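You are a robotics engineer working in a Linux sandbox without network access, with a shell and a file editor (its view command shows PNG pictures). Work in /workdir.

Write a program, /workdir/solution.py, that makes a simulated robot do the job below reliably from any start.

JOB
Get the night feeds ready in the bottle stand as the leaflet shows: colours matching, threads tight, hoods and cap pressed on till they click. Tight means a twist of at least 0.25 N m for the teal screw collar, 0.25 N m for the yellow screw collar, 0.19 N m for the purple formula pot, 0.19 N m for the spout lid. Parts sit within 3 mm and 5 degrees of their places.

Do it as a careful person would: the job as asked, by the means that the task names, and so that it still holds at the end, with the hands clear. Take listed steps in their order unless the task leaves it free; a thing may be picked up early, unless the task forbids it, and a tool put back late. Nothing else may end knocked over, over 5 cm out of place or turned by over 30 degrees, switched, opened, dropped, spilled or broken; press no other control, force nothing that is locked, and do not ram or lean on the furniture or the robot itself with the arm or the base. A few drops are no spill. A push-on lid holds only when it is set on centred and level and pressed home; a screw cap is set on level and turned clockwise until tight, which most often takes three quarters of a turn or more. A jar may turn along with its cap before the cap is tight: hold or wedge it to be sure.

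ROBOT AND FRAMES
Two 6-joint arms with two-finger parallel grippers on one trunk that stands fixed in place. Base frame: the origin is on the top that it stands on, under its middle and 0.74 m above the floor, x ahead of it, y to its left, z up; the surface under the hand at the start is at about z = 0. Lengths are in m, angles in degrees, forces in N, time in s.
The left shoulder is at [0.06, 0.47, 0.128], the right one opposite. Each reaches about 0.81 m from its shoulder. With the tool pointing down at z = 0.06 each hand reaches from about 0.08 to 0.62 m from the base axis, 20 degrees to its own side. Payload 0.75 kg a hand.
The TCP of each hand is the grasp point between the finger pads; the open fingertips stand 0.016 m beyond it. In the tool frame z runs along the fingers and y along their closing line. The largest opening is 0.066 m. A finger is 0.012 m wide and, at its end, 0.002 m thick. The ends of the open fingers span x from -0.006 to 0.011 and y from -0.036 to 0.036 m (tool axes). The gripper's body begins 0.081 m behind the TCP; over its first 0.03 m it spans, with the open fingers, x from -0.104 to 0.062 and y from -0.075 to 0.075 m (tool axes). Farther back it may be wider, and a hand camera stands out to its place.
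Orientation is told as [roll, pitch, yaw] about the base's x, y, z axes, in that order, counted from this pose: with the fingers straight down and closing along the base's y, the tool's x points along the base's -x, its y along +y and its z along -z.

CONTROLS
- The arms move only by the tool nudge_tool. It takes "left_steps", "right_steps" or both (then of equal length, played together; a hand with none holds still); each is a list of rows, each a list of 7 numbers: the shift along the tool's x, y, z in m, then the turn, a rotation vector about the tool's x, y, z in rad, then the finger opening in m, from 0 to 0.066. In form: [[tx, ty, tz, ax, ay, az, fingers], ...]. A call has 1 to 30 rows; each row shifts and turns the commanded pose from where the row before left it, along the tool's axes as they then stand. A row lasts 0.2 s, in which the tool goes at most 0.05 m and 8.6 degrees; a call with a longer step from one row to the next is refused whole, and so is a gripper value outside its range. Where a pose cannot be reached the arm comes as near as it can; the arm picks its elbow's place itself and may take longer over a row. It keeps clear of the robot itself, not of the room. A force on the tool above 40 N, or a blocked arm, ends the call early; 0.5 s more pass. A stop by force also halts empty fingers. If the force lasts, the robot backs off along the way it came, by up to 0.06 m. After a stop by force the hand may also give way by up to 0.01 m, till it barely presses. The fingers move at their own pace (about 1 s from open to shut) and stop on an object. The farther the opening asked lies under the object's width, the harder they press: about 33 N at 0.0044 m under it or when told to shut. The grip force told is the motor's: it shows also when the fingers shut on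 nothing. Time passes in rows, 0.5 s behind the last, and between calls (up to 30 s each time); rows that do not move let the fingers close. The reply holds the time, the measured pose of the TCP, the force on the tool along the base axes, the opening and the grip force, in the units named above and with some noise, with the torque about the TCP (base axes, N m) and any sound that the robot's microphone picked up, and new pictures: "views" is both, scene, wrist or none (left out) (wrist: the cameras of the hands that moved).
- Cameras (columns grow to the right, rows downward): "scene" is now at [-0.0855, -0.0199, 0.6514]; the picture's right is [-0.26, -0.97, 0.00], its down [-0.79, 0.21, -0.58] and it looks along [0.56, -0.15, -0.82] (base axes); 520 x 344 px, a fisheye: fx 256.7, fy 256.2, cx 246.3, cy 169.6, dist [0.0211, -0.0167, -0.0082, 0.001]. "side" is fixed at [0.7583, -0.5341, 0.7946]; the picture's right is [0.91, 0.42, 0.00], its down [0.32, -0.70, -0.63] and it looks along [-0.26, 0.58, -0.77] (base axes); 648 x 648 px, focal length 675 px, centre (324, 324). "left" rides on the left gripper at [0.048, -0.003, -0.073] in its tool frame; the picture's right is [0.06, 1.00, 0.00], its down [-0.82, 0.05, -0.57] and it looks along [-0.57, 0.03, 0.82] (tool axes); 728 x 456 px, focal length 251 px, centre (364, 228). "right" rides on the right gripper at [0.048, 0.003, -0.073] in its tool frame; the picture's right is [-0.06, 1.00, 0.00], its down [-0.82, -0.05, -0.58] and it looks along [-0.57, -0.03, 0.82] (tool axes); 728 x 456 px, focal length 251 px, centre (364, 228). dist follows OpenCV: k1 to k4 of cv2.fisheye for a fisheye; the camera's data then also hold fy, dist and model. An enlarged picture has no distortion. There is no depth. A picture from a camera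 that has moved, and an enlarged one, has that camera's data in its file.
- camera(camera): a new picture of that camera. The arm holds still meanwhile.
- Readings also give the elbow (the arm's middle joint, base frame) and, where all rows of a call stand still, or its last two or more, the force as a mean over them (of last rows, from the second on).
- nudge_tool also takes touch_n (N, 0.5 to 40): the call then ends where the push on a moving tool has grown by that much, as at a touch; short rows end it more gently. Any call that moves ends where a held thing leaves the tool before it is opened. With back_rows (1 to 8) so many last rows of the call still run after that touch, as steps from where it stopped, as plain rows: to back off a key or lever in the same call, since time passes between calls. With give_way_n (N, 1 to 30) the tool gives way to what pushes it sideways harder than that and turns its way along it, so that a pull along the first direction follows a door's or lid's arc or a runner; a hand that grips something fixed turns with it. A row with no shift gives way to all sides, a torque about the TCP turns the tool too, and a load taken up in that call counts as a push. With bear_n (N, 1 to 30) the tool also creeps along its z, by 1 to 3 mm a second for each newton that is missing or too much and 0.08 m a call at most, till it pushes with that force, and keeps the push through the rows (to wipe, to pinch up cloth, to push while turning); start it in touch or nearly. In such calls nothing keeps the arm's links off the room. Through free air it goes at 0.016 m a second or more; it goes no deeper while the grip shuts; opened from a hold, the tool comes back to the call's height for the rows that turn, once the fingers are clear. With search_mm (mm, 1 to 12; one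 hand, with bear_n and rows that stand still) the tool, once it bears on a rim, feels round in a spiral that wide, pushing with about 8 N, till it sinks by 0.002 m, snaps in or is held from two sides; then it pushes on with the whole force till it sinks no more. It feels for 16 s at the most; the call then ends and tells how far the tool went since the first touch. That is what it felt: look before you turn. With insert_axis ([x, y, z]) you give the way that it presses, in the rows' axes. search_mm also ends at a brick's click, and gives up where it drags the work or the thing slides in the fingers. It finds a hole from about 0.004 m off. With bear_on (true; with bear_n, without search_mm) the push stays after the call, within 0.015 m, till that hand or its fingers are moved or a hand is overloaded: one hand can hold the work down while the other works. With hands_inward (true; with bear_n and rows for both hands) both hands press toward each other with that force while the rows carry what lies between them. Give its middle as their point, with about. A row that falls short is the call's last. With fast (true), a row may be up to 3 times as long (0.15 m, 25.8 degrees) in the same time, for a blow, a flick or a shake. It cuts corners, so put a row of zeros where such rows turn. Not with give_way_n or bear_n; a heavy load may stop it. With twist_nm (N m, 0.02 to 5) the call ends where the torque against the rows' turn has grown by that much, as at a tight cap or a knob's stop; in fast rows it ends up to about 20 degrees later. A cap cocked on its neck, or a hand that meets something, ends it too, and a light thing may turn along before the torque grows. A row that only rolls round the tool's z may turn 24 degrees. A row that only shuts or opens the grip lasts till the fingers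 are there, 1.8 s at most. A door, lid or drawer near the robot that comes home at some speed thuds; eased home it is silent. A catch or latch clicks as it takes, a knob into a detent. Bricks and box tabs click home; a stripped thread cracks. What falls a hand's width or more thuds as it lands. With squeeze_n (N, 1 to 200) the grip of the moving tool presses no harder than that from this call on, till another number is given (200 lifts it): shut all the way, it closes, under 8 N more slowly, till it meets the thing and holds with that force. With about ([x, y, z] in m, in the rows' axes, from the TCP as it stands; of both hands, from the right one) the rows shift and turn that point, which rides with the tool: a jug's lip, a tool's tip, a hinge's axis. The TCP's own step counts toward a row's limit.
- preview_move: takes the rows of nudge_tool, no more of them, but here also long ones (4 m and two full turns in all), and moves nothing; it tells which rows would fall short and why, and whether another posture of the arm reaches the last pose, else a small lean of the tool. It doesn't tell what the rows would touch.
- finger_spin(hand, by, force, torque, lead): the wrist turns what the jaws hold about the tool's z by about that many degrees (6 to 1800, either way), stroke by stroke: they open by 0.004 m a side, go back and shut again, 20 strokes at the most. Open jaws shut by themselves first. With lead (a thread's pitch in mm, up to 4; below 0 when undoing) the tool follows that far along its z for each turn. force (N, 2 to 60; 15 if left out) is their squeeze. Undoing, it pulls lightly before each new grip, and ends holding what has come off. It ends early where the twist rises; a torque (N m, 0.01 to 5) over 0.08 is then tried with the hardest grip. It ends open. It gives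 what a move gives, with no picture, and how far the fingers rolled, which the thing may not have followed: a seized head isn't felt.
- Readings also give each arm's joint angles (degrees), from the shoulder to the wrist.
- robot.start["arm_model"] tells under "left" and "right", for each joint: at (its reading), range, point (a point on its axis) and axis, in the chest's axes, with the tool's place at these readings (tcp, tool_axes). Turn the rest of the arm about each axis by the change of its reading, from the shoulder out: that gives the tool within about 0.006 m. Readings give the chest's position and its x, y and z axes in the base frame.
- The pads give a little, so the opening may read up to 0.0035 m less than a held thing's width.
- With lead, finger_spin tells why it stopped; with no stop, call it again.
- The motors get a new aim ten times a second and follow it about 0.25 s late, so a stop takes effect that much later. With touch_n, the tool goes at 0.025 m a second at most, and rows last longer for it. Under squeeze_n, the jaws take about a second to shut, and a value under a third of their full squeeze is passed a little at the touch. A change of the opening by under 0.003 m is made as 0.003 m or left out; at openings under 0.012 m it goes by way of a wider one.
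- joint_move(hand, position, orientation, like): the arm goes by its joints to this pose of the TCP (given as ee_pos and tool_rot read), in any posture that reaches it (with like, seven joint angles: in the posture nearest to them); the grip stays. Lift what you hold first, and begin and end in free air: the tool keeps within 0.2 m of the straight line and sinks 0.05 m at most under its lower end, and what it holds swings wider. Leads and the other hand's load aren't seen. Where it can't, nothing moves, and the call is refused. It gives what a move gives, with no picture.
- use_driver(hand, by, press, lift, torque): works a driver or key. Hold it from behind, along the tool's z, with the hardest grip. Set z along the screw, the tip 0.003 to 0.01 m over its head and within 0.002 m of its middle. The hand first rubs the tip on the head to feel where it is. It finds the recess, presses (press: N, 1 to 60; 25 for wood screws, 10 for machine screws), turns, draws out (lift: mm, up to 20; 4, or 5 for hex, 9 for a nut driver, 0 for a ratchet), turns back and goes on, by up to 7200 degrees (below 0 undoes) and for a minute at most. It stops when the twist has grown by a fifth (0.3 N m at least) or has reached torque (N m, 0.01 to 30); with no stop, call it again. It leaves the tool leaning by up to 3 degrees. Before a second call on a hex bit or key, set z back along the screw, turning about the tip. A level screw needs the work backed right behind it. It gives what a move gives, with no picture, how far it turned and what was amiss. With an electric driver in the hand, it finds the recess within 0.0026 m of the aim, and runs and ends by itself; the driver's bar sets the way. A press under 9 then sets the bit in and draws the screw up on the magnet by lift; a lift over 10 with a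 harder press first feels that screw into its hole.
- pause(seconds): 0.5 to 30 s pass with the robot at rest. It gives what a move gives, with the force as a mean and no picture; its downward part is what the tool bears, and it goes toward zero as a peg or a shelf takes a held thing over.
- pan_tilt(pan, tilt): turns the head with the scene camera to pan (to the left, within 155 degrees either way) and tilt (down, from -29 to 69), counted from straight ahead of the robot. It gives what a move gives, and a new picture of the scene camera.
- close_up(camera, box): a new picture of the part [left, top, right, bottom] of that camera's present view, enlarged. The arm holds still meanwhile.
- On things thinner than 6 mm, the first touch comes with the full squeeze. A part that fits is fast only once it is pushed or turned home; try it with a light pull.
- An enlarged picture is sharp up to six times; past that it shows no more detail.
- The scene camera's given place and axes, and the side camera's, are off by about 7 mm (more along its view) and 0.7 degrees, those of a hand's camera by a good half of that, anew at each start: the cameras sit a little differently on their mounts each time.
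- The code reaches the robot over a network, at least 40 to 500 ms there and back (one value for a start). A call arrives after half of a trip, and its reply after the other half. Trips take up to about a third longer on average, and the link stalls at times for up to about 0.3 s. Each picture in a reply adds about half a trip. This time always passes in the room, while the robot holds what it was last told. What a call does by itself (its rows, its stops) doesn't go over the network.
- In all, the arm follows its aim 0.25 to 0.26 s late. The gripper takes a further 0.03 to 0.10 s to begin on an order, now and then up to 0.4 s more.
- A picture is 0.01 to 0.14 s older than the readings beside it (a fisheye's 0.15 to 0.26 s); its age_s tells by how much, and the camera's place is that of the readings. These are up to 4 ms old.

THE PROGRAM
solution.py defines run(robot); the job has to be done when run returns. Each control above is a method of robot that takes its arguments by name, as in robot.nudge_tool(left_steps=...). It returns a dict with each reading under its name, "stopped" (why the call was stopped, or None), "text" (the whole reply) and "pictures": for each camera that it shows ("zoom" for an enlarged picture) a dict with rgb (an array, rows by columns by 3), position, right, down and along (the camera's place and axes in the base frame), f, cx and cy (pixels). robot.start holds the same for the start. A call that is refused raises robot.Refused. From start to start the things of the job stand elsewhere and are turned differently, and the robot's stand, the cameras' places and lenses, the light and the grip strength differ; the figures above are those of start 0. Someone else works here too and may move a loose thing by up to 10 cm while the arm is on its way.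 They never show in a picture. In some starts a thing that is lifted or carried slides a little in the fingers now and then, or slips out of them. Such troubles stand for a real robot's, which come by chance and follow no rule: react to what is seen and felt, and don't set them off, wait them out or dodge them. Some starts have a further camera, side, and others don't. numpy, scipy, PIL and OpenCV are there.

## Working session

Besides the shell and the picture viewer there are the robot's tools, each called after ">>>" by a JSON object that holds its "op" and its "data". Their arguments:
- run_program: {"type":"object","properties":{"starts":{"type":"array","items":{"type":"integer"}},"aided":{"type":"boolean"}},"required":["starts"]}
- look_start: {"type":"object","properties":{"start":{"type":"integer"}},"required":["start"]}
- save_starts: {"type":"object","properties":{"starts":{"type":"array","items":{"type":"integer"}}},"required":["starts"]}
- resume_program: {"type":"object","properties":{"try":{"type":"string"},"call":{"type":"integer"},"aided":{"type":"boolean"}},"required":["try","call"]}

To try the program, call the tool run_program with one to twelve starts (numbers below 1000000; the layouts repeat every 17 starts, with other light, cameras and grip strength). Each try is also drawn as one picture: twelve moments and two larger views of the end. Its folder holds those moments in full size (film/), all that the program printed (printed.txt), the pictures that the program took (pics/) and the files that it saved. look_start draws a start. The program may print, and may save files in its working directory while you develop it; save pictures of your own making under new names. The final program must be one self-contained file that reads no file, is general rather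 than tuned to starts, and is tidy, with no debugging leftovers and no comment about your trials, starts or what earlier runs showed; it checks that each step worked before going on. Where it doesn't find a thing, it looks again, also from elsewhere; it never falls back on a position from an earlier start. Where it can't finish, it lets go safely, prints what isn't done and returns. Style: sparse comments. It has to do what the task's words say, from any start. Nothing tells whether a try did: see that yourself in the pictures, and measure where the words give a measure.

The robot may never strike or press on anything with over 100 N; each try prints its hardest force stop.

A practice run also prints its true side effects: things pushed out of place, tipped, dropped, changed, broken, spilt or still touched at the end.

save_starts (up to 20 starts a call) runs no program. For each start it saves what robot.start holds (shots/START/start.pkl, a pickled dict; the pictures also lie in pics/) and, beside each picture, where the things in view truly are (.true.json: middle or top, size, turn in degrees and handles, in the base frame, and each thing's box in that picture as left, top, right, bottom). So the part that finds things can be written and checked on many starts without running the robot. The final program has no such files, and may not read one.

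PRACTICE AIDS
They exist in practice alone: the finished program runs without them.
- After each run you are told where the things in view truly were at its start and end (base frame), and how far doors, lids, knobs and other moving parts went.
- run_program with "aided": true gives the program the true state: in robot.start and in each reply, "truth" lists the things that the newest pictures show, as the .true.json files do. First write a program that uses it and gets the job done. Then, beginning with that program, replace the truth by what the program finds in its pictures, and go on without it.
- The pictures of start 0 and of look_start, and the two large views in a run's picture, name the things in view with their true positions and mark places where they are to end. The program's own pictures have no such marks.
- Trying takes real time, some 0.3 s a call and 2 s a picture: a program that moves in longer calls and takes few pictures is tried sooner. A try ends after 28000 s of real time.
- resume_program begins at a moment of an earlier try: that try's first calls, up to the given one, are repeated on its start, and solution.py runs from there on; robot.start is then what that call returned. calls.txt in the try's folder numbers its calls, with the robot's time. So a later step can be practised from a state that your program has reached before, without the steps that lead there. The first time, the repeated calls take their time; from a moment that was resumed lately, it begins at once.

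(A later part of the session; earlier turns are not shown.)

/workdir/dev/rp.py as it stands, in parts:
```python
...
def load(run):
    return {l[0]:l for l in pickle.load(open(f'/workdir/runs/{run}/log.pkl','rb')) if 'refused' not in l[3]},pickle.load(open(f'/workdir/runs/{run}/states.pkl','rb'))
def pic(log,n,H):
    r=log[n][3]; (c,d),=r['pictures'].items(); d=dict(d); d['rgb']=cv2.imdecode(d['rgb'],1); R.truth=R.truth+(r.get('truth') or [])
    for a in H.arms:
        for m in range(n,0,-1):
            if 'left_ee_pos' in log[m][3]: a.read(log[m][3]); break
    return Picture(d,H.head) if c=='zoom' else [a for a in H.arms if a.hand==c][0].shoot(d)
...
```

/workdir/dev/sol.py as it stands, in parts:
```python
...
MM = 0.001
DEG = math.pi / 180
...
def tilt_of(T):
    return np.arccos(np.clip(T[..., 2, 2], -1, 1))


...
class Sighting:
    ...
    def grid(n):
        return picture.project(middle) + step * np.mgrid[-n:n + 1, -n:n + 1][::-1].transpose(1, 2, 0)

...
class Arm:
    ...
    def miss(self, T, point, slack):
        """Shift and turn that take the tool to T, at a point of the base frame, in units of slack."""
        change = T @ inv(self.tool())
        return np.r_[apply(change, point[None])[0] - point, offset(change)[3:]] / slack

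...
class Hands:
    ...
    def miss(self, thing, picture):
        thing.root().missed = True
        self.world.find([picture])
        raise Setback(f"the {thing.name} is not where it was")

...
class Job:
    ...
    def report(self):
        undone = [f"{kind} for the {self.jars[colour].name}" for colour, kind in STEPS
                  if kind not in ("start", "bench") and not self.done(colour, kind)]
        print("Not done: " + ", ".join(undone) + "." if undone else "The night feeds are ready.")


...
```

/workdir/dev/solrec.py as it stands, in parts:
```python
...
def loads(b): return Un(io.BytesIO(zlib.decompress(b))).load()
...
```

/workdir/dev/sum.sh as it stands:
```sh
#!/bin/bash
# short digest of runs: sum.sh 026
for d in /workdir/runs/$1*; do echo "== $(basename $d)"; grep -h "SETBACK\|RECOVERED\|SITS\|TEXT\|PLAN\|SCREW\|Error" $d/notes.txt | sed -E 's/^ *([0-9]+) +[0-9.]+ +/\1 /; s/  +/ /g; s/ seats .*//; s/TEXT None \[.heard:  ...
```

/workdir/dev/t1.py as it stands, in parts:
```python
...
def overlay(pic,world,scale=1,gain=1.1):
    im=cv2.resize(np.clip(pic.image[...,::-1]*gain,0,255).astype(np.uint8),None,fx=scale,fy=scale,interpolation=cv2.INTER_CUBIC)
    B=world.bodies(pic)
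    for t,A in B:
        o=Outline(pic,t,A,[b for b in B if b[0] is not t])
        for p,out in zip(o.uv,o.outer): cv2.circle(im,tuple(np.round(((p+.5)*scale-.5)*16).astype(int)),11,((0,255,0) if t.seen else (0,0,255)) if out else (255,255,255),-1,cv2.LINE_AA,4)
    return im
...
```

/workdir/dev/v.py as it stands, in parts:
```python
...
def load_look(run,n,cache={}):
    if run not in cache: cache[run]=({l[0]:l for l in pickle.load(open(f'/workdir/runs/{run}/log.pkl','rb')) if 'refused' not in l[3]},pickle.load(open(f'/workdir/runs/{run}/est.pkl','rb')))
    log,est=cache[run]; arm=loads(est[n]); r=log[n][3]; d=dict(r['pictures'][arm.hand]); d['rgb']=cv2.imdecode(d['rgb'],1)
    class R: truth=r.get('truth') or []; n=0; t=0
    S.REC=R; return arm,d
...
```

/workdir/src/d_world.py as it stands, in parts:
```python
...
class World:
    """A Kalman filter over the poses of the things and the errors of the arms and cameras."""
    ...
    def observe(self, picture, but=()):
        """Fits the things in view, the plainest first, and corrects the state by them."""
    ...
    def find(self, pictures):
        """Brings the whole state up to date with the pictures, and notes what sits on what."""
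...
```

>>> {"op": "run_program", "data": {"starts": [58,59,68,69,73,77]}}

```text
start 58: the program ran to its end; ended at 2439 s after 1303 calls; force stops 0; side effects: none; picture: runs/035_start58/film.png
truly, at the start (base frame, m): bottle stand middle [0.508, 0.05, 0.018], turned 90.0 degrees; teal feeding bottle middle [0.41, -0.308, 0.054], turned 79.0 degrees; vent tube middle [0.583, -0.204, 0.017], turned -112.0 degrees; silicone teat middle [0.501, -0.244, 0.024], turned -11.0 degrees; yellow feeding bottle middle [0.424, -0.23, 0.054], turned 119.0 degrees; vent tube middle [0.59, -0.122, 0.016], turned -31.0 degrees; silicone teat middle [0.468, -0.137, 0.024], turned 158.0 degrees; pink formula pot middle [0.525, -0.33, 0.025], turned 79.0 degrees; teal screw collar middle [0.606, 0.25, 0.014], turned 0.0 degrees; teal bottle hood middle [0.45, 0.25, 0.031], turned 0.0 degrees; yellow screw collar middle [0.606, 0.33, 0.014], turned 0.0 degrees; yellow bottle hood middle [0.45, 0.33, 0.031], turned 0.0 degrees; purple formula pot middle [0.458, 0.41, 0.029], turned 90.0 degrees; spout lid middle [0.567, 0.41, 0.023], turned 90.0 degrees; spout cap middle [0.528, 0.29, 0.012], turned 0.0 degrees; night feed leaflet middle [0.189, 0.006, 0.133], turned 100.0 degrees
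truly, at the end (base frame, m): bottle stand middle [0.508, 0.05, 0.018], turned 90.0 degrees; teal feeding bottle middle [0.508, -0.035, 0.062], turned 66.0 degrees; vent tube middle [0.508, -0.034, 0.084], turned 132.0 degrees; silicone teat middle [0.508, 0.135, 0.134], turned 59.0 degrees; yellow feeding bottle middle [0.508, 0.135, 0.062], turned 105.0 degrees; vent tube middle [0.508, 0.135, 0.084], turned 146.0 degrees; silicone teat middle [0.507, -0.034, 0.134], turned 167.0 degrees; pink formula pot middle [0.507, 0.05, 0.033], turned 151.0 degrees; teal screw collar middle [0.508, -0.035, 0.109], turned -51.0 degrees; teal bottle hood middle [0.508, -0.035, 0.138], turned -70.0 degrees; yellow screw collar middle [0.508, 0.135, 0.109], turned -35.0 degrees; yellow bottle hood middle [0.508, 0.135, 0.138], turned -60.0 degrees; purple formula pot middle [0.507, 0.05, 0.071], turned 93.0 degrees; spout lid middle [0.507, 0.05, 0.107], turned 90.0 degrees; spout cap middle [0.507, 0.05, 0.124], turned -46.0 degrees; green toddler t-shirt middle [0.501, -0.52, 0.022], its own corners (two of the hem, then the upper outer ends) [[0.455, -0.464, 0.016], [0.487, -0.467, 0.001], [0.472, -0.523, 0.001], [0.604, -0.466, 0.001]], the middle of its top edge [0.516, -0.554, 0.004], 23% lying open
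The right arm stopped in row 7 (right hand): the held thing left the tool; looking again.
The night feeds are ready.

start 59: the program ran to its end; ended at 2091 s after 1223 calls; force stops 0; side effects: none; picture: runs/035_start59/film.png
truly, at the start (base frame, m): bottle stand middle [0.516, 0.048, 0.018], turned 89.0 degrees; teal feeding bottle middle [0.45, -0.31, 0.054], turned 90.0 degrees; vent tube middle [0.566, -0.237, 0.017], turned 176.0 degrees; silicone teat middle [0.505, -0.212, 0.024], turned -73.0 degrees; yellow feeding bottle middle [0.369, -0.198, 0.05], turned -16.0 degrees; vent tube middle [0.617, -0.086, 0.015], turned 11.0 degrees; silicone teat middle [0.487, -0.143, 0.024], turned 171.0 degrees; pink formula pot middle [0.567, -0.31, 0.025], turned 90.0 degrees; teal screw collar middle [0.606, 0.25, 0.014], turned 0.0 degrees; teal bottle hood middle [0.45, 0.25, 0.031], turned 0.0 degrees; yellow screw collar middle [0.606, 0.33, 0.014], turned 0.0 degrees; yellow bottle hood middle [0.45, 0.33, 0.031], turned 0.0 degrees; purple formula pot middle [0.458, 0.41, 0.029], turned 90.0 degrees; spout lid middle [0.567, 0.41, 0.023], turned 90.0 degrees; spout cap middle [0.528, 0.29, 0.012], turned 0.0 degrees; green toddler t-shirt middle [0.501, -0.52, 0.022], its own corners (two of the hem, then the upper outer ends) [[0.455, -0.464, 0.016], [0.487, -0.467, 0.001], [0.472, -0.523, 0.001], [0.604, -0.466, 0.001]], the middle of its top edge [0.516, -0.554, 0.004], 23% lying open
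truly, at the end (base frame, m): bottle stand middle [0.516, 0.048, 0.018], turned 89.0 degrees; teal feeding bottle middle [0.514, -0.037, 0.062], turned 111.0 degrees; vent tube middle [0.515, -0.038, 0.084], turned -164.0 degrees; silicone teat middle [0.517, 0.133, 0.134], turned -18.0 degrees; yellow feeding bottle middle [0.517, 0.134, 0.062], turned -45.0 degrees; vent tube middle [0.517, 0.133, 0.084], turned 142.0 degrees; silicone teat middle [0.514, -0.038, 0.134], turned -176.0 degrees; pink formula pot middle [0.515, 0.048, 0.033], turned 177.0 degrees; teal screw collar middle [0.514, -0.037, 0.109], turned -49.0 degrees; teal bottle hood middle [0.514, -0.037, 0.138], turned -74.0 degrees; yellow screw collar middle [0.517, 0.134, 0.109], turned -41.0 degrees; yellow bottle hood middle [0.517, 0.134, 0.138], turned -56.0 degrees; purple formula pot middle [0.515, 0.048, 0.071], turned 73.0 degrees; spout lid middle [0.515, 0.048, 0.107], turned 75.0 degrees; spout cap middle [0.515, 0.048, 0.124], turned -52.0 degrees; green toddler t-shirt middle [0.501, -0.52, 0.022], its own corners (two of the hem, then the upper outer ends) [[0.455, -0.464, 0.016], [0.487, -0.467, 0.001], [0.472, -0.523, 0.001], [0.604, -0.466, 0.001]], the middle of its top edge [0.516, -0.554, 0.004], 23% lying open
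The night feeds are ready.

start 68: the program ran to its end; ended at 8281 s after 5016 calls; force stops 0; side effects: none; picture: runs/035_start68/film.png
truly, at the start (base frame, m): bottle stand middle [0.509, 0.038, 0.018], turned 88.0 degrees; teal feeding bottle middle [0.453, -0.326, 0.054], turned 90.0 degrees; vent tube middle [0.609, -0.247, 0.045], turned 0.0 degrees; silicone teat middle [0.531, -0.247, 0.024], turned 0.0 degrees; yellow feeding bottle middle [0.369, -0.22, 0.05], turned -65.0 degrees; vent tube middle [0.627, -0.145, 0.021], turned 16.0 degrees; silicone teat middle [0.458, -0.191, 0.024], turned -10.0 degrees; pink formula pot middle [0.57, -0.327, 0.025], turned 90.0 degrees; teal screw collar middle [0.606, 0.25, 0.014], turned 0.0 degrees; teal bottle hood middle [0.45, 0.25, 0.031], turned 0.0 degrees; yellow screw collar middle [0.606, 0.33, 0.014], turned 0.0 degrees; yellow bottle hood middle [0.45, 0.33, 0.031], turned 0.0 degrees; purple formula pot middle [0.458, 0.41, 0.029], turned 90.0 degrees; spout lid middle [0.567, 0.41, 0.023], turned 90.0 degrees; spout cap middle [0.528, 0.29, 0.012], turned 0.0 degrees; night feed leaflet middle [0.177, 0.04, 0.133], turned 87.0 degrees
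truly, at the end (base frame, m): bottle stand middle [0.505, 0.041, 0.018], turned 88.0 degrees; teal feeding bottle middle [0.502, -0.044, 0.062], turned 74.0 degrees; vent tube middle [0.502, -0.044, 0.084], turned 17.0 degrees; silicone teat middle [0.502, -0.045, 0.134], turned 14.0 degrees; yellow feeding bottle middle [0.507, 0.126, 0.062], turned -76.0 degrees; vent tube middle [0.507, 0.126, 0.084], turned 141.0 degrees; silicone teat middle [0.507, 0.126, 0.134], turned 76.0 degrees; pink formula pot middle [0.504, 0.041, 0.033], turned -50.0 degrees; teal screw collar middle [0.502, -0.044, 0.109], turned -56.0 degrees; teal bottle hood middle [0.502, -0.044, 0.138], turned -71.0 degrees; yellow screw collar middle [0.507, 0.126, 0.109], turned -32.0 degrees; yellow bottle hood middle [0.507, 0.126, 0.138], turned -55.0 degrees; purple formula pot middle [0.473, 0.364, 0.029], turned 98.0 degrees; spout lid middle [0.404, 0.097, 0.019], turned -11.0 degrees; spout cap middle [0.385, 0.195, 0.008], turned -48.0 degrees; green toddler t-shirt middle [0.501, -0.52, 0.022], its own corners (two of the hem, then the upper outer ends) [[0.455, -0.464, 0.016], [0.487, -0.467, 0.001], [0.472, -0.523, 0.001], [0.604, -0.466, 0.001]], the middle of its top edge [0.516, -0.554, 0.004], 23% lying open
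The right arm stopped in row 6 (right hand): the held thing left the tool; looking again.
The left arm stopped in row 6 (left hand): the held thing left the tool; looking again.
The purple top pot is not where it was; looking again.
The purple top pot cannot be gripped where it lies; looking again.
The purple top pot cannot be gripped where it lies; looking again.
The purple top pot cannot be gripped where it lies; looking again.
The purple top pot cannot be gripped where it lies; looking again.
The left arm stopped in row 11 (left hand): the held thing left the tool; looking again.
The left arm stopped in row 12 (left hand): the held thing left the tool; looking again.
The left arm stopped in row 7 (left hand): the held thing left the tool; looking again.
The left arm stopped in row 12 (left hand): the held thing left the tool; looking again.
The left arm stopped in row 6 (left hand): the held thing left the tool; looking again.
The left arm stopped in row 6 (left hand): the held thing left the tool; looking again.
The left arm stopped in row 6 (left hand): the held thing left the tool; looking again.
The left arm stopped in row 6 (left hand): the held thing left the tool; looking again.
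The left arm has no clear way; looking again.
While starting afresh, the left arm has no clear way.
The left arm has no clear way; looking again.
Not done: top pot for the pink base pot, lid for the pink base pot, cap for the pink base pot.

start 69: the program ran to its end; ended at 2267 s after 1214 calls; force stops 0; side effects: none; picture: runs/035_start69/film.png
truly, at the start (base frame, m): bottle stand middle [0.508, 0.05, 0.018], turned 90.0 degrees; teal feeding bottle middle [0.45, -0.31, 0.054], turned 90.0 degrees; vent tube middle [0.606, -0.23, 0.045], turned 0.0 degrees; silicone teat middle [0.528, -0.23, 0.024], turned 0.0 degrees; yellow feeding bottle middle [0.373, -0.228, 0.05], turned -98.0 degrees; vent tube middle [0.579, -0.161, 0.017], turned -166.0 degrees; silicone teat middle [0.505, -0.149, 0.024], turned 64.0 degrees; pink formula pot middle [0.567, -0.31, 0.025], turned 90.0 degrees; teal screw collar middle [0.579, 0.247, 0.014], turned 0.0 degrees; teal bottle hood middle [0.423, 0.248, 0.031], turned 0.0 degrees; yellow screw collar middle [0.58, 0.327, 0.014], turned 0.0 degrees; yellow bottle hood middle [0.424, 0.328, 0.031], turned 0.0 degrees; purple formula pot middle [0.432, 0.408, 0.029], turned 90.0 degrees; spout lid middle [0.541, 0.407, 0.023], turned 90.0 degrees; spout cap middle [0.501, 0.288, 0.012], turned 0.0 degrees; night feed leaflet middle [0.188, -0.007, 0.133], turned 89.0 degrees
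truly, at the end (base frame, m): bottle stand middle [0.508, 0.05, 0.018], turned 90.0 degrees; teal feeding bottle middle [0.508, -0.035, 0.062], turned 106.0 degrees; vent tube middle [0.509, -0.035, 0.084], turned 15.0 degrees; silicone teat middle [0.507, 0.135, 0.134], turned 49.0 degrees; yellow feeding bottle middle [0.508, 0.135, 0.062], turned -122.0 degrees; vent tube middle [0.507, 0.136, 0.084], turned 141.0 degrees; silicone teat middle [0.509, -0.035, 0.134], turned 67.0 degrees; pink formula pot middle [0.507, 0.05, 0.033], turned -163.0 degrees; teal screw collar middle [0.508, -0.035, 0.109], turned -65.0 degrees; teal bottle hood middle [0.508, -0.035, 0.138], turned -73.0 degrees; yellow screw collar middle [0.508, 0.135, 0.109], turned -34.0 degrees; yellow bottle hood middle [0.508, 0.135, 0.138], turned -55.0 degrees; purple formula pot middle [0.507, 0.05, 0.071], turned 100.0 degrees; spout lid middle [0.507, 0.05, 0.107], turned 114.0 degrees; spout cap middle [0.507, 0.05, 0.124], turned -68.0 degrees; green toddler t-shirt middle [0.501, -0.52, 0.022], its own corners (two of the hem, then the upper outer ends) [[0.455, -0.464, 0.016], [0.487, -0.467, 0.001], [0.472, -0.523, 0.001], [0.604, -0.466, 0.001]], the middle of its top edge [0.516, -0.554, 0.004], 23% lying open
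The night feeds are ready.

start 73: the program ran to its end; ended at 2015 s after 1194 calls; force stops 0; side effects: none; picture: runs/035_start73/film.png
truly, at the start (base frame, m): bottle stand middle [0.533, 0.04, 0.018], turned 97.0 degrees; teal feeding bottle middle [0.434, -0.337, 0.054], turned 94.0 degrees; vent tube middle [0.574, -0.257, 0.045], turned -177.0 degrees; silicone teat middle [0.506, -0.252, 0.024], turned 4.0 degrees; yellow feeding bottle middle [0.428, -0.257, 0.054], turned 134.0 degrees; vent tube middle [0.434, -0.16, 0.018], turned 93.0 degrees; silicone teat middle [0.5, -0.172, 0.024], turned 4.0 degrees; pink formula pot middle [0.551, -0.328, 0.025], turned 94.0 degrees; teal screw collar middle [0.606, 0.25, 0.014], turned 0.0 degrees; teal bottle hood middle [0.45, 0.25, 0.031], turned 0.0 degrees; yellow screw collar middle [0.606, 0.33, 0.014], turned 0.0 degrees; yellow bottle hood middle [0.45, 0.33, 0.031], turned 0.0 degrees; purple formula pot middle [0.458, 0.41, 0.029], turned 90.0 degrees; spout lid middle [0.567, 0.41, 0.023], turned 90.0 degrees; spout cap middle [0.528, 0.29, 0.012], turned 0.0 degrees; night feed leaflet middle [0.182, 0.044, 0.133], turned 96.0 degrees
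truly, at the end (base frame, m): bottle stand middle [0.533, 0.04, 0.018], turned 97.0 degrees; teal feeding bottle middle [0.544, -0.045, 0.062], turned 120.0 degrees; vent tube middle [0.544, -0.045, 0.084], turned -155.0 degrees; silicone teat middle [0.523, 0.124, 0.134], turned 92.0 degrees; yellow feeding bottle middle [0.523, 0.124, 0.062], turned 122.0 degrees; vent tube middle [0.523, 0.124, 0.084], turned 150.0 degrees; silicone teat middle [0.544, -0.046, 0.134], turned -5.0 degrees; pink formula pot middle [0.533, 0.039, 0.033], turned -166.0 degrees; teal screw collar middle [0.544, -0.045, 0.109], turned -53.0 degrees; teal bottle hood middle [0.544, -0.045, 0.138], turned -70.0 degrees; yellow screw collar middle [0.523, 0.124, 0.109], turned -29.0 degrees; yellow bottle hood middle [0.523, 0.124, 0.138], turned -52.0 degrees; purple formula pot middle [0.533, 0.039, 0.071], turned 99.0 degrees; spout lid middle [0.533, 0.039, 0.107], turned 98.0 degrees; spout cap middle [0.533, 0.039, 0.124], turned -7.0 degrees; green toddler t-shirt middle [0.501, -0.52, 0.022], its own corners (two of the hem, then the upper outer ends) [[0.455, -0.464, 0.016], [0.487, -0.467, 0.001], [0.472, -0.523, 0.001], [0.604, -0.466, 0.001]], the middle of its top edge [0.516, -0.554, 0.004], 23% lying open
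The night feeds are ready.

start 77: the program ran to its end; ended at 2044 s after 1196 calls; force stops 0; side effects: none; picture: runs/035_start77/film.png
truly, at the start (base frame, m): bottle stand middle [0.513, 0.054, 0.018], turned 83.0 degrees; teal feeding bottle middle [0.455, -0.324, 0.054], turned 89.0 degrees; vent tube middle [0.613, -0.247, 0.045], turned -1.0 degrees; silicone teat middle [0.535, -0.246, 0.024], turned -1.0 degrees; yellow feeding bottle middle [0.369, -0.184, 0.05], turned -53.0 degrees; vent tube middle [0.604, -0.146, 0.018], turned -92.0 degrees; silicone teat middle [0.502, -0.159, 0.024], turned -158.0 degrees; pink formula pot middle [0.572, -0.326, 0.025], turned 89.0 degrees; teal screw collar middle [0.597, 0.261, 0.014], turned 1.0 degrees; teal bottle hood middle [0.441, 0.259, 0.031], turned 1.0 degrees; yellow screw collar middle [0.596, 0.341, 0.014], turned 1.0 degrees; yellow bottle hood middle [0.44, 0.339, 0.031], turned 1.0 degrees; purple formula pot middle [0.447, 0.419, 0.029], turned 91.0 degrees; spout lid middle [0.556, 0.421, 0.023], turned 91.0 degrees; spout cap middle [0.519, 0.3, 0.012], turned 1.0 degrees; green toddler t-shirt middle [0.501, -0.52, 0.022], its own corners (two of the hem, then the upper outer ends) [[0.455, -0.464, 0.016], [0.487, -0.467, 0.001], [0.472, -0.523, 0.001], [0.604, -0.466, 0.001]], the middle of its top edge [0.516, -0.554, 0.004], 23% lying open
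truly, at the end (base frame, m): bottle stand middle [0.511, 0.054, 0.018], turned 84.0 degrees; teal feeding bottle middle [0.502, -0.031, 0.062], turned 106.0 degrees; vent tube middle [0.52, 0.138, 0.084], turned 94.0 degrees; silicone teat middle [0.52, 0.138, 0.134], turned 61.0 degrees; yellow feeding bottle middle [0.52, 0.138, 0.062], turned -83.0 degrees; vent tube middle [0.502, -0.031, 0.084], turned 57.0 degrees; silicone teat middle [0.501, -0.031, 0.134], turned -157.0 degrees; pink formula pot middle [0.511, 0.054, 0.033], turned -179.0 degrees; teal screw collar middle [0.502, -0.031, 0.109], turned -59.0 degrees; teal bottle hood middle [0.502, -0.031, 0.138], turned -74.0 degrees; yellow screw collar middle [0.52, 0.138, 0.109], turned -27.0 degrees; yellow bottle hood middle [0.52, 0.138, 0.138], turned -54.0 degrees; purple formula pot middle [0.511, 0.054, 0.071], turned 102.0 degrees; spout lid middle [0.511, 0.054, 0.107], turned 87.0 degrees; spout cap middle [0.511, 0.054, 0.124], turned -3.0 degrees; green toddler t-shirt middle [0.501, -0.52, 0.022], its own corners (two of the hem, then the upper outer ends) [[0.455, -0.464, 0.016], [0.487, -0.467, 0.001], [0.472, -0.523, 0.001], [0.604, -0.466, 0.001]], the middle of its top edge [0.516, -0.554, 0.004], 23% lying open
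The night feeds are ready.
```

```bash
cd /workdir/dev; ./sum.sh 035_start68 | cut -c1-6000; cat n.sh
```

```text
== 035_start68
38 RECOVERED astray ['teal bottle']|38:bottle r30 w40 24|47 TEXT stopped in row 6 (right hand): the held thing left the tool; the commanded pose is now the measured one ['stopped in row 6 (right hand): the h|47 SETBACK ('teal', 'start') the right arm stopped in row 6 (right hand): the held thing left the tool|82 RECOVERED astray ['teal bottle']|82:bottle r20 w40 24|=[0.4 -0.8 0.3] 0.1|105:bottle r55 w40 20|=[-0.6 -0.6 0.2] 0|132:vent r35 w23 25|132:vent r80 w23 stop 8|132:vent r80 w23 10|132:vent r65 w23 19|132:vent r35 w23 25|=[-0.2 -0.5 31.2] 0.3|154:vent r65 w23 14|=[-0.7 -0.9 31.3] 0.7|180:teat r25 w31 22|180:teat r55 w31 16|180:teat r20 w31 21|180:teat r55 w31 12|180:teat r25 w31 22|=[-0.6 -0.0 70.0] 0.7|210:teat r55 w31 16|=[-0.4 -0.2 69.9] 0.5|235:bottle l35 w54 24|263:collar l30 w55 20|=[-0.1 -0.3 93.8] 0.7|SCREW 37.0 [l60, 276), r35, 144)] 96|426:bottle l35 w54 24|=[-0.4 0.1 -0.0] 0.1|451:bottle r35 w54 24|476:collar l30 w55 20|=[-0.2 0.2 93.9] 0.5|SCREW 37.0 [r60, 104), l35, 332)] 96|637:bottle r35 w54 24|=[0.9 0.4 -0.2] 0.1|663:hood l45 w56 20|=[1.5 -0.8 11.6] 1.5|705 <snap>|708:hood l35 w56 22|=[1.0 -0.2 11.3] 1.6|744 <snap>|747:base pot r25 w54 stop 11|770:base pot l55 w54 14|=[-0.0 0.3 -0.0] 0.2|796:base pot l50 w54 14|820:top pot l25 w54 23|829 TEXT stopped in row 6 (left hand): the held thing left the tool; the commanded pose is now the measured one ['stopped in row 6 (left hand): the he|829 SETBACK ('pink', 'top pot') the left arm stopped in row 6 (left hand): the held thing left the tool|836 RECOVERED astray []|836:top pot l25 w54 23|841 SETBACK ('pink', 'top pot') the purple top pot is not where it was|847 RECOVERED astray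 []|847:top pot l0 w54 -inf|847:cap l15 w28 21|871 SETBACK ('pink', 'top pot') the purple top pot cannot be gripped where it lies|876 RECOVERED astray []|876:top pot l0 w54 -inf|876:lid l30 w21 27|899 SETBACK ('pink', 'top pot') the purple top pot cannot be gripped where it lies|904 RECOVERED astray []|904:top pot l0 w54 -inf|904:lid l20 w54 29|925 SETBACK ('pink', 'top pot') the purple top pot cannot be gripped where it lies|930 RECOVERED astray []|930:top pot l0 w54 -inf|930 SETBACK ('pink', 'top pot') the purple top pot cannot be gripped where it lies|933 RECOVERED astray []|933:base pot l55 w54 14|=[0.2 0.2 -0.1] 0.3|957:base pot l60 w54 14|983:base pot l55 w54 14|=[0.1 0.6 -0.1] 0.3|1011:base pot l55 w54 13|1038:base pot l55 w54 14|=[-0.2 0.4 -0.2] 0.3|1064:base pot l50 w54 14|1089:base pot l55 w54 14|=[0.1 0.3 -0.4] 0.3|1114:base pot l50 w54 14|1138:base pot l55 w54 14|=[-0.1 0.1 -0.4] 0.3|1163:base pot l55 w54 14|1186:base pot l55 w54 14|=[-0.1 0.3 -0.5] 0.3|1217:base pot l55 w54 14|1243:base pot l55 w54 14|=[0.1 0.4 -0.3] 0.2|1267:base pot l55 w54 14|1290:base pot l55 w54 14|=[-0.0 0.5 -0.5] 0.3|1315:base pot l50 w54 14|1327 TEXT stopped in row 11 (left hand): the held thing left the tool; the commanded pose is now the measured one ['stopped in row 11 (left hand): the|1327 SETBACK ('pink', 'bench') the left arm stopped in row 11 (left hand): the held thing left the tool|1334 RECOVERED astray []|1334:base pot r25 w54 24|1355:base pot l55 w54 14|=[-0.4 0.4 -0.2] 0.2|1384:base pot l50 w54 14|1407:base pot l55 w54 13|=[-0.2 -0.2 -0.3] 0.2|1431:base pot l55 w54 13|1457:base pot l55 w54 13|=[-0.1 0.5 -0.2] 0.2|1481:base pot l50 w54 13|1509:base pot l55 w54 14|=[0.0 0.4 -0.5] 0.2|1536:base pot l60 w54 13|1560:base pot l55 w54 14|=[-0.4 -0.0 -0.4] 0.2|1589:base pot l55 w54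 16|1611:base pot l55 w54 14|=[1.6 -0.2 -0.9] 1.2|1638:base pot l60 w54 13|1663:base pot l55 w54 14|=[0.1 0.5 -0.3] 0.2|1690:base pot l60 w54 13|1712:base pot l55 w54 14|=[-0.8 0.5 -0.4] 0.2|1737:base pot l55 w54 14|1759:base pot l55 w54 14|=[0.1 0.2 -0.3] 0.2|1783:base pot l55 w54 14|1810:base pot l55 w54 14|=[-0.1 0.4 -0.4] 0.2|1837:base pot l50 w54 14|1866:base pot l55 w54 14|=[-0.8 0.4 -0.5] 0.2|1894:base pot l55 w54 15|1918:base pot l55 w54 14|=[0.8 -0.8 -0.4] 0.2|1945:base pot l55 w54 14|1970:base pot l55 w54 14|=[1.4 -0.7 -0.6] 0.2|1995:base pot l55 w54 13|2018:base pot l55 w54 13|=[2.5 -0.9 -0.5] 0.2|2046:base pot l60 w54 14|2075:base pot l55 w54 14|=[1.4 -0.2 -0.6] 0.2|2101:base pot l60 w54 15|2123:base pot l55 w54 14|=[0.3 0.5 -0.4] 0.2|2147:base pot l55 w54 15|2171:base pot l55 w54 14|=[-0.4 0.5 -0.3] 0.2|2198:base pot l60 w54 15|2221:base pot l55 w54 14|=[0.1 0.4 -0.3] 0.2|2248:base pot l50 w54 16|2277:base pot l55 w54 14|=[1.0 -0.0 -0.4] 0.2|2303:base pot l55 w54 15|2325:base pot l55 w54 14|=[0.2 0.7 -0.3] 0.2|2350:base pot l60 w54 15|2375:base pot l55 w54 14|=[0.0 0.4 -0.3] 0.2|2399:base pot l55 w54 14|2425:base pot l55 w54 14|=[-0.3 0.6 -0.4] 0.2|2450:base pot l50 w54 13|2477:base pot l55 w54 14|=[0.8 0.4 -0.3] 0.2|2504:base pot l55 w54 15|2527:base pot l55 w54 14|=[1.5 -0.4 -0.4] 0.2|2556:base pot l60 w54 14|2569 TEXT stopped in row 12 (left hand): the held thing left the tool; the commanded pose is now the measured one ['stopped in row 12 (left hand): the|2569 SETBACK ('pink', 'bench') the left arm stopped in row 12 (left hand): the held thing left the tool|2584 RECOVERED astray []|2584:base pot l25 w54 22|2611:base pot l50 w54 14|=[-0.2 0.3 -0.4] 0.2|2635:base pot l50 w54 19|2659:base pot l55 w54 14|=[0.2 0.2 -0.4] 0.2|2686:base pot l60 w54 12|2709:base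 pot l55 w54 14|=[-0.1 0.6 -0.3] 0.2|2733:base pot l55 w54 12|2761:base pot l55 w54 14|2773 TEXT stopped in row 7 (left hand): the held thing left the tool; the commanded pose is now the measured one ['stopped in row 7 (left hand): the h|2773 SETBACK ('pink', 'ring') the left arm stopped in row 7 (left hand): the held thing left the tool|2780 RECOVERED astray []|2780:base pot l40 w54 26|2801:base pot l55 w54 13|=[-0.3 0.1 -0.3] 0.2|2827:base pot l55 w54 16|2851:base pot l55 w54 15|=[2.9 -0.8 -0.5] 0.2|2878:base pot l60 w54 16|2902:base pot l60 w54 13|=[-0.5 -0.1 -0.5] 0.2|2928:base pot l55 w54 16|2953:base pot l50 w54 14|=[-0.2 0.3 -0.5] 0.3|2978:base pot l60 w54 14|3004:base pot l60 w54 17|=[1.0 -0.5 -0.4] 0.2|3032:b
#!/bin/bash
# n.sh RUN from to [width]: notes between two call numbers, without trims
awk -v a=$2 -v b=$3 '$1>=a && $1<=b' /workdir/runs/$1/notes.txt | grep -v " trim \|SNAP" | sed -E 's/^ *([0-9]+) +[0-9.]+ +/\1 /; s/  +/ /g' | cut -c1-${4:-130} | head -${5:-60}
```

View /workdir/runs/035_start68/film.png

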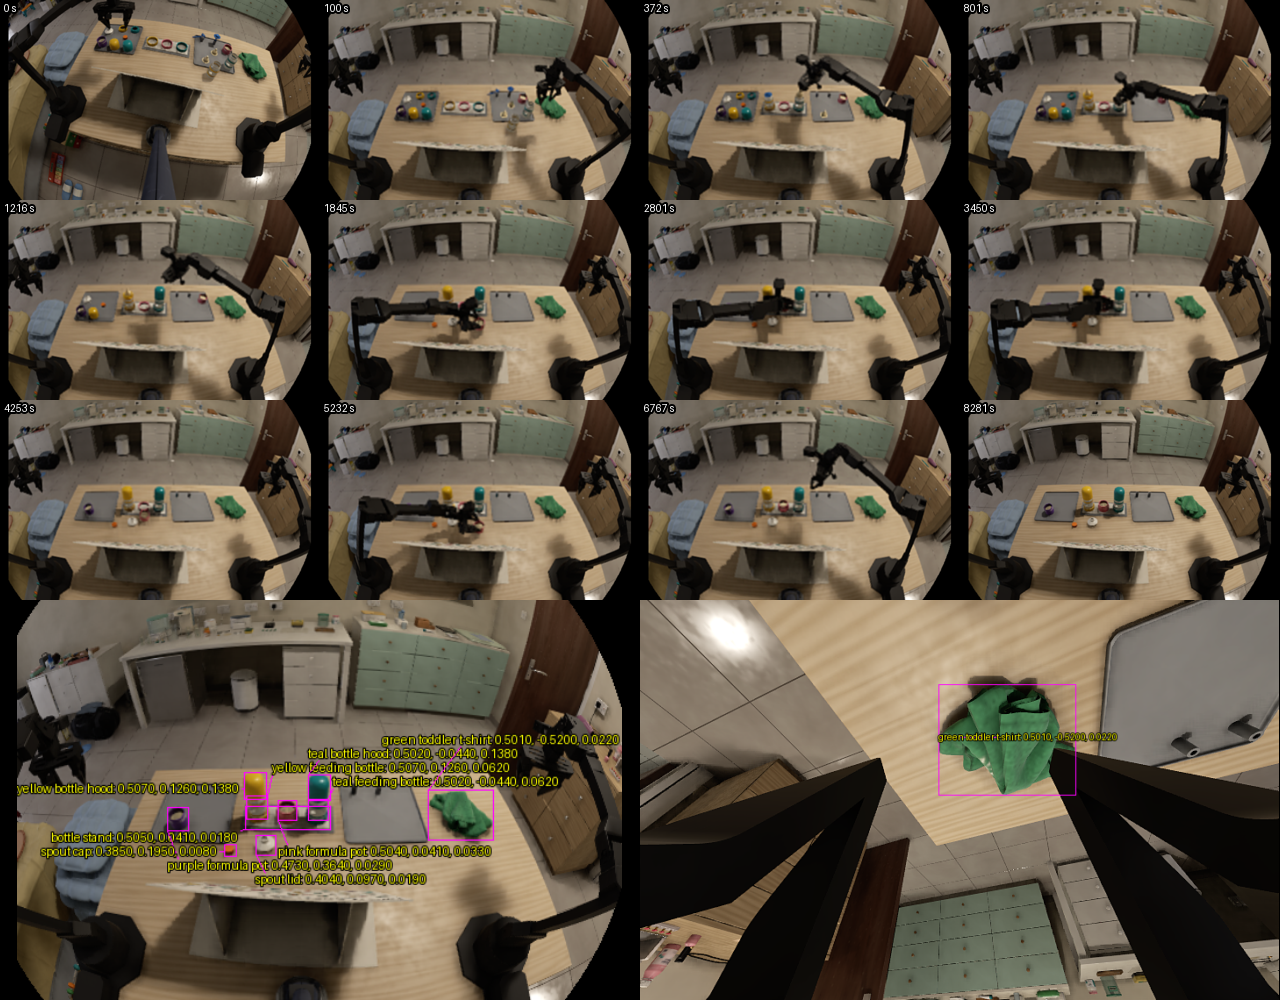

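```bash
cd /workdir/dev && ./n.sh 035_start68 820 935 210 200 | grep -v "glide\|grip\|look cap\|look lid\|stroke" | head -40; cat why.py
```

```text
820 look pot s0.76/113 t0.0 [360.7 -22.7 20.9] 
820 PLAN purple top pot left 25 w54 23.0
823 look pot s0.76/131 t0.0 [453.7 414.4 29.0] | pot UNSEEN s0.76/113 t0.0 [360.7 -22.7 20.9] 
825 look pot s0.82/153 t0.0 [453.7 414.4 29.0] | pot UNSEEN s0.76/113 t0.0 [360.7 -22.7 20.9] 
827 look pot s0.82/192 t0.0 [453.7 414.4 29.0] | pot UNSEEN s0.76/113 t0.0 [360.7 -22.7 20.9] 
829 TEXT stopped in row 6 (left hand): the held thing left the tool; the commanded pose is now the measured one ['stopped in row 6 (left hand): the held thing left the tool; the commanded pose is now the measur
829 SETBACK ('pink', 'top pot') the left arm stopped in row 6 (left hand): the held thing left the tool
836 RECOVERED astray [] seats [('teal bottle', 'teal ring'), ('yellow bottle', 'yellow ring')]
836 pot UNSEEN s0.81/128 t0.0 [360.7 -21.1 21.2] | pot UNSEEN s0.79/87 t0.0 [455.5 415.7 28.8]
836 PLAN purple top pot left 25 w54 23.0
839 look pot s0.80/130 t0.0 [455.5 415.6 28.8] | pot UNSEEN s0.81/128 t0.0 [360.7 -21.1 21.2] 
841 look pot UNSEEN s0.10/160 t0.0 [455.5 415.7 28.8] | pot UNSEEN s0.81/128 t0.0 [360.7 -21.1 21.2] MISSED purple top pot
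841 SETBACK ('pink', 'top pot') the purple top pot is not where it was
847 RECOVERED astray [] seats [('teal bottle', 'teal ring'), ('yellow bottle', 'yellow ring')]
847 pot UNSEEN s0.81/128 t0.1 [360.7 -21.0 21.2] | pot UNSEEN s0.79/66 t179.2 [469.0 368.1 38.3]
847 PLAN purple top pot left 0 w54 -inf
847 PLAN orange cap left 15 w28 21.0
876 RECOVERED astray [] seats [('teal bottle', 'teal ring'), ('yellow bottle', 'yellow ring')]
876 pot UNSEEN s0.81/128 t0.1 [360.7 -21.0 21.1] | pot UNSEEN s0.80/66 t178.5 [469.2 368.4 37.9]
876 PLAN purple top pot left 0 w54 -inf
876 PLAN white lid left 30 w21 27.0
904 RECOVERED astray [] seats [('teal bottle', 'teal ring'), ('yellow bottle', 'yellow ring')]
904 pot UNSEEN s0.80/128 t0.1 [360.7 -21.0 21.1] | pot UNSEEN s0.80/66 t178.4 [469.0 368.3 38.0]
904 PLAN purple top pot left 0 w54 -inf
904 PLAN white lid left 20 w54 29.0
930 RECOVERED astray [] seats [('teal bottle', 'teal ring'), ('yellow bottle', 'yellow ring')]
930 pot UNSEEN s0.80/128 t0.1 [360.7 -21.0 21.2] | pot UNSEEN s0.80/66 t178.1 [469.1 368.3 37.8]
930 PLAN purple top pot left 0 w54 -inf
933 RECOVERED astray [] seats [('teal bottle', 'teal ring'), ('yellow bottle', 'yellow ring')]
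933 pot UNSEEN s0.80/128 t0.1 [360.7 -21.0 21.2] | pot UNSEEN s0.80/66 t178.0 [469.3 368.4 37.6]
933 PLAN pink base pot left 55 w54 14.0
import sys,pickle,solrec as S
from solrec import *
class R: truth=[]; n=0; t=0
S.REC=R
job=loads(pickle.load(open(f'/workdir/runs/{sys.argv[1]}/states.pkl','rb'))[sys.argv[2]][1]); w=job.world; H=job.hands
if __name__=='__main__':
  for t in w.known():
    if t.kind in sys.argv[3:]: T=w.where(t); print(t.name,T[:3,3]/MM,round(tilt_of(T)/DEG,1),t.missed,np.sqrt(np.diag(w.P)[t.at])[:3]/MM)
```

```bash
cd /workdir/dev && cat v.py; cat > ms.py <<'P'
"""ms.py RUN lookcall kind [more picture calls]: replays miss() at a look, printing candidates"""
from rp import *
run,n,kind=sys.argv[1],int(sys.argv[2]),sys.argv[3].replace('_',' '); log,st=load(run)
arm=loads(pickle.load(open(f'/workdir/runs/{run}/est.pkl','rb'))[n]); w=arm.world; H=arm.H
cand=World.candidates
def c2(s,p,t,f):
    r=list(cand(s,p,t,f))
    if t.kind==kind and r: print(f,[(round(float(a),2),(b[:3,3]/MM).round().astype(int).tolist(),round(tilt_of(b)/DEG)) for a,b,_ in sorted(r,key=lambda c:-c[0])[:6]])
    return r
World.candidates=c2
p=pic(log,n,H); w.observe(p); ts=[t for t in w.things if t.kind==kind]
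for t in ts: t.missed|=len(ts)==1
w.find([p]); print(report(w,ts),[t.score for t in ts]); ims=[overlay(p,w,1)]
if sys.argv[4:]:
    ps=[pic(log,int(m),H) for m in sys.argv[4:]]; w.find(ps); print(report(w,ts),[t.score for t in ts])
grid(ims,1,'m.png')
P
python ms.py 035_start68 841 top_pot 845 846 847
```

```text
import sys,pickle,solrec as S
from solrec import *
from t1 import overlay
from plot import grid
def load_look(run,n,cache={}):
    if run not in cache: cache[run]=({l[0]:l for l in pickle.load(open(f'/workdir/runs/{run}/log.pkl','rb')) if 'refused' not in l[3]},pickle.load(open(f'/workdir/runs/{run}/est.pkl','rb')))
    log,est=cache[run]; arm=loads(est[n]); r=log[n][3]; d=dict(r['pictures'][arm.hand]); d['rgb']=cv2.imdecode(d['rgb'],1)
    class R: truth=r.get('truth') or []; n=0; t=0
    S.REC=R; return arm,d
def looks(run): return sorted(pickle.load(open(f'/workdir/runs/{run}/est.pkl','rb')))
if __name__=='__main__':
    a=sys.argv[1:]; crop=[x for x in a if ',' in x]; raw='raw' in a; ims=[]
    box=[int(v) for v in crop[0].split(',')] if crop else (200,40,530,330)
    for x in a:
        if 'start' in x: run=x
        elif x.isdigit():
            arm,d=load_look(run,int(x)); p=arm.shoot(d); arm.world.observe(p); k=660/(box[2]-box[0])
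            im=overlay(p,arm.world,k) if not raw else cv2.resize(np.clip(p.image[...,::-1]*1.1,0,255).astype(np.uint8),None,fx=k,fy=k,interpolation=cv2.INTER_CUBIC)
            im=im[int(box[1]*k):int(box[3]*k),int(box[0]*k):int(box[2]*k)].copy(); cv2.putText(im,x,(5,20),0,.7,(255,255,255),2); ims.append(im)
    grid(ims,2,'m.png')
False [(0.69, [471, 367, 3], 0)]
True [(0.73, [472, 366, 60], 178), (0.69, [471, 367, 3], 0), (0.54, [456, 348, 31], 88), (0.49, [481, 389, 33], 91)]
pot s0.78/79 t178.8 [470.5 367.0 36.7] [np.float64(0.7346507442443091)]
pot UNSEEN s0.79/66 t179.2 [469.0 368.1 38.3] [np.float64(0.7346507442443091)]
```

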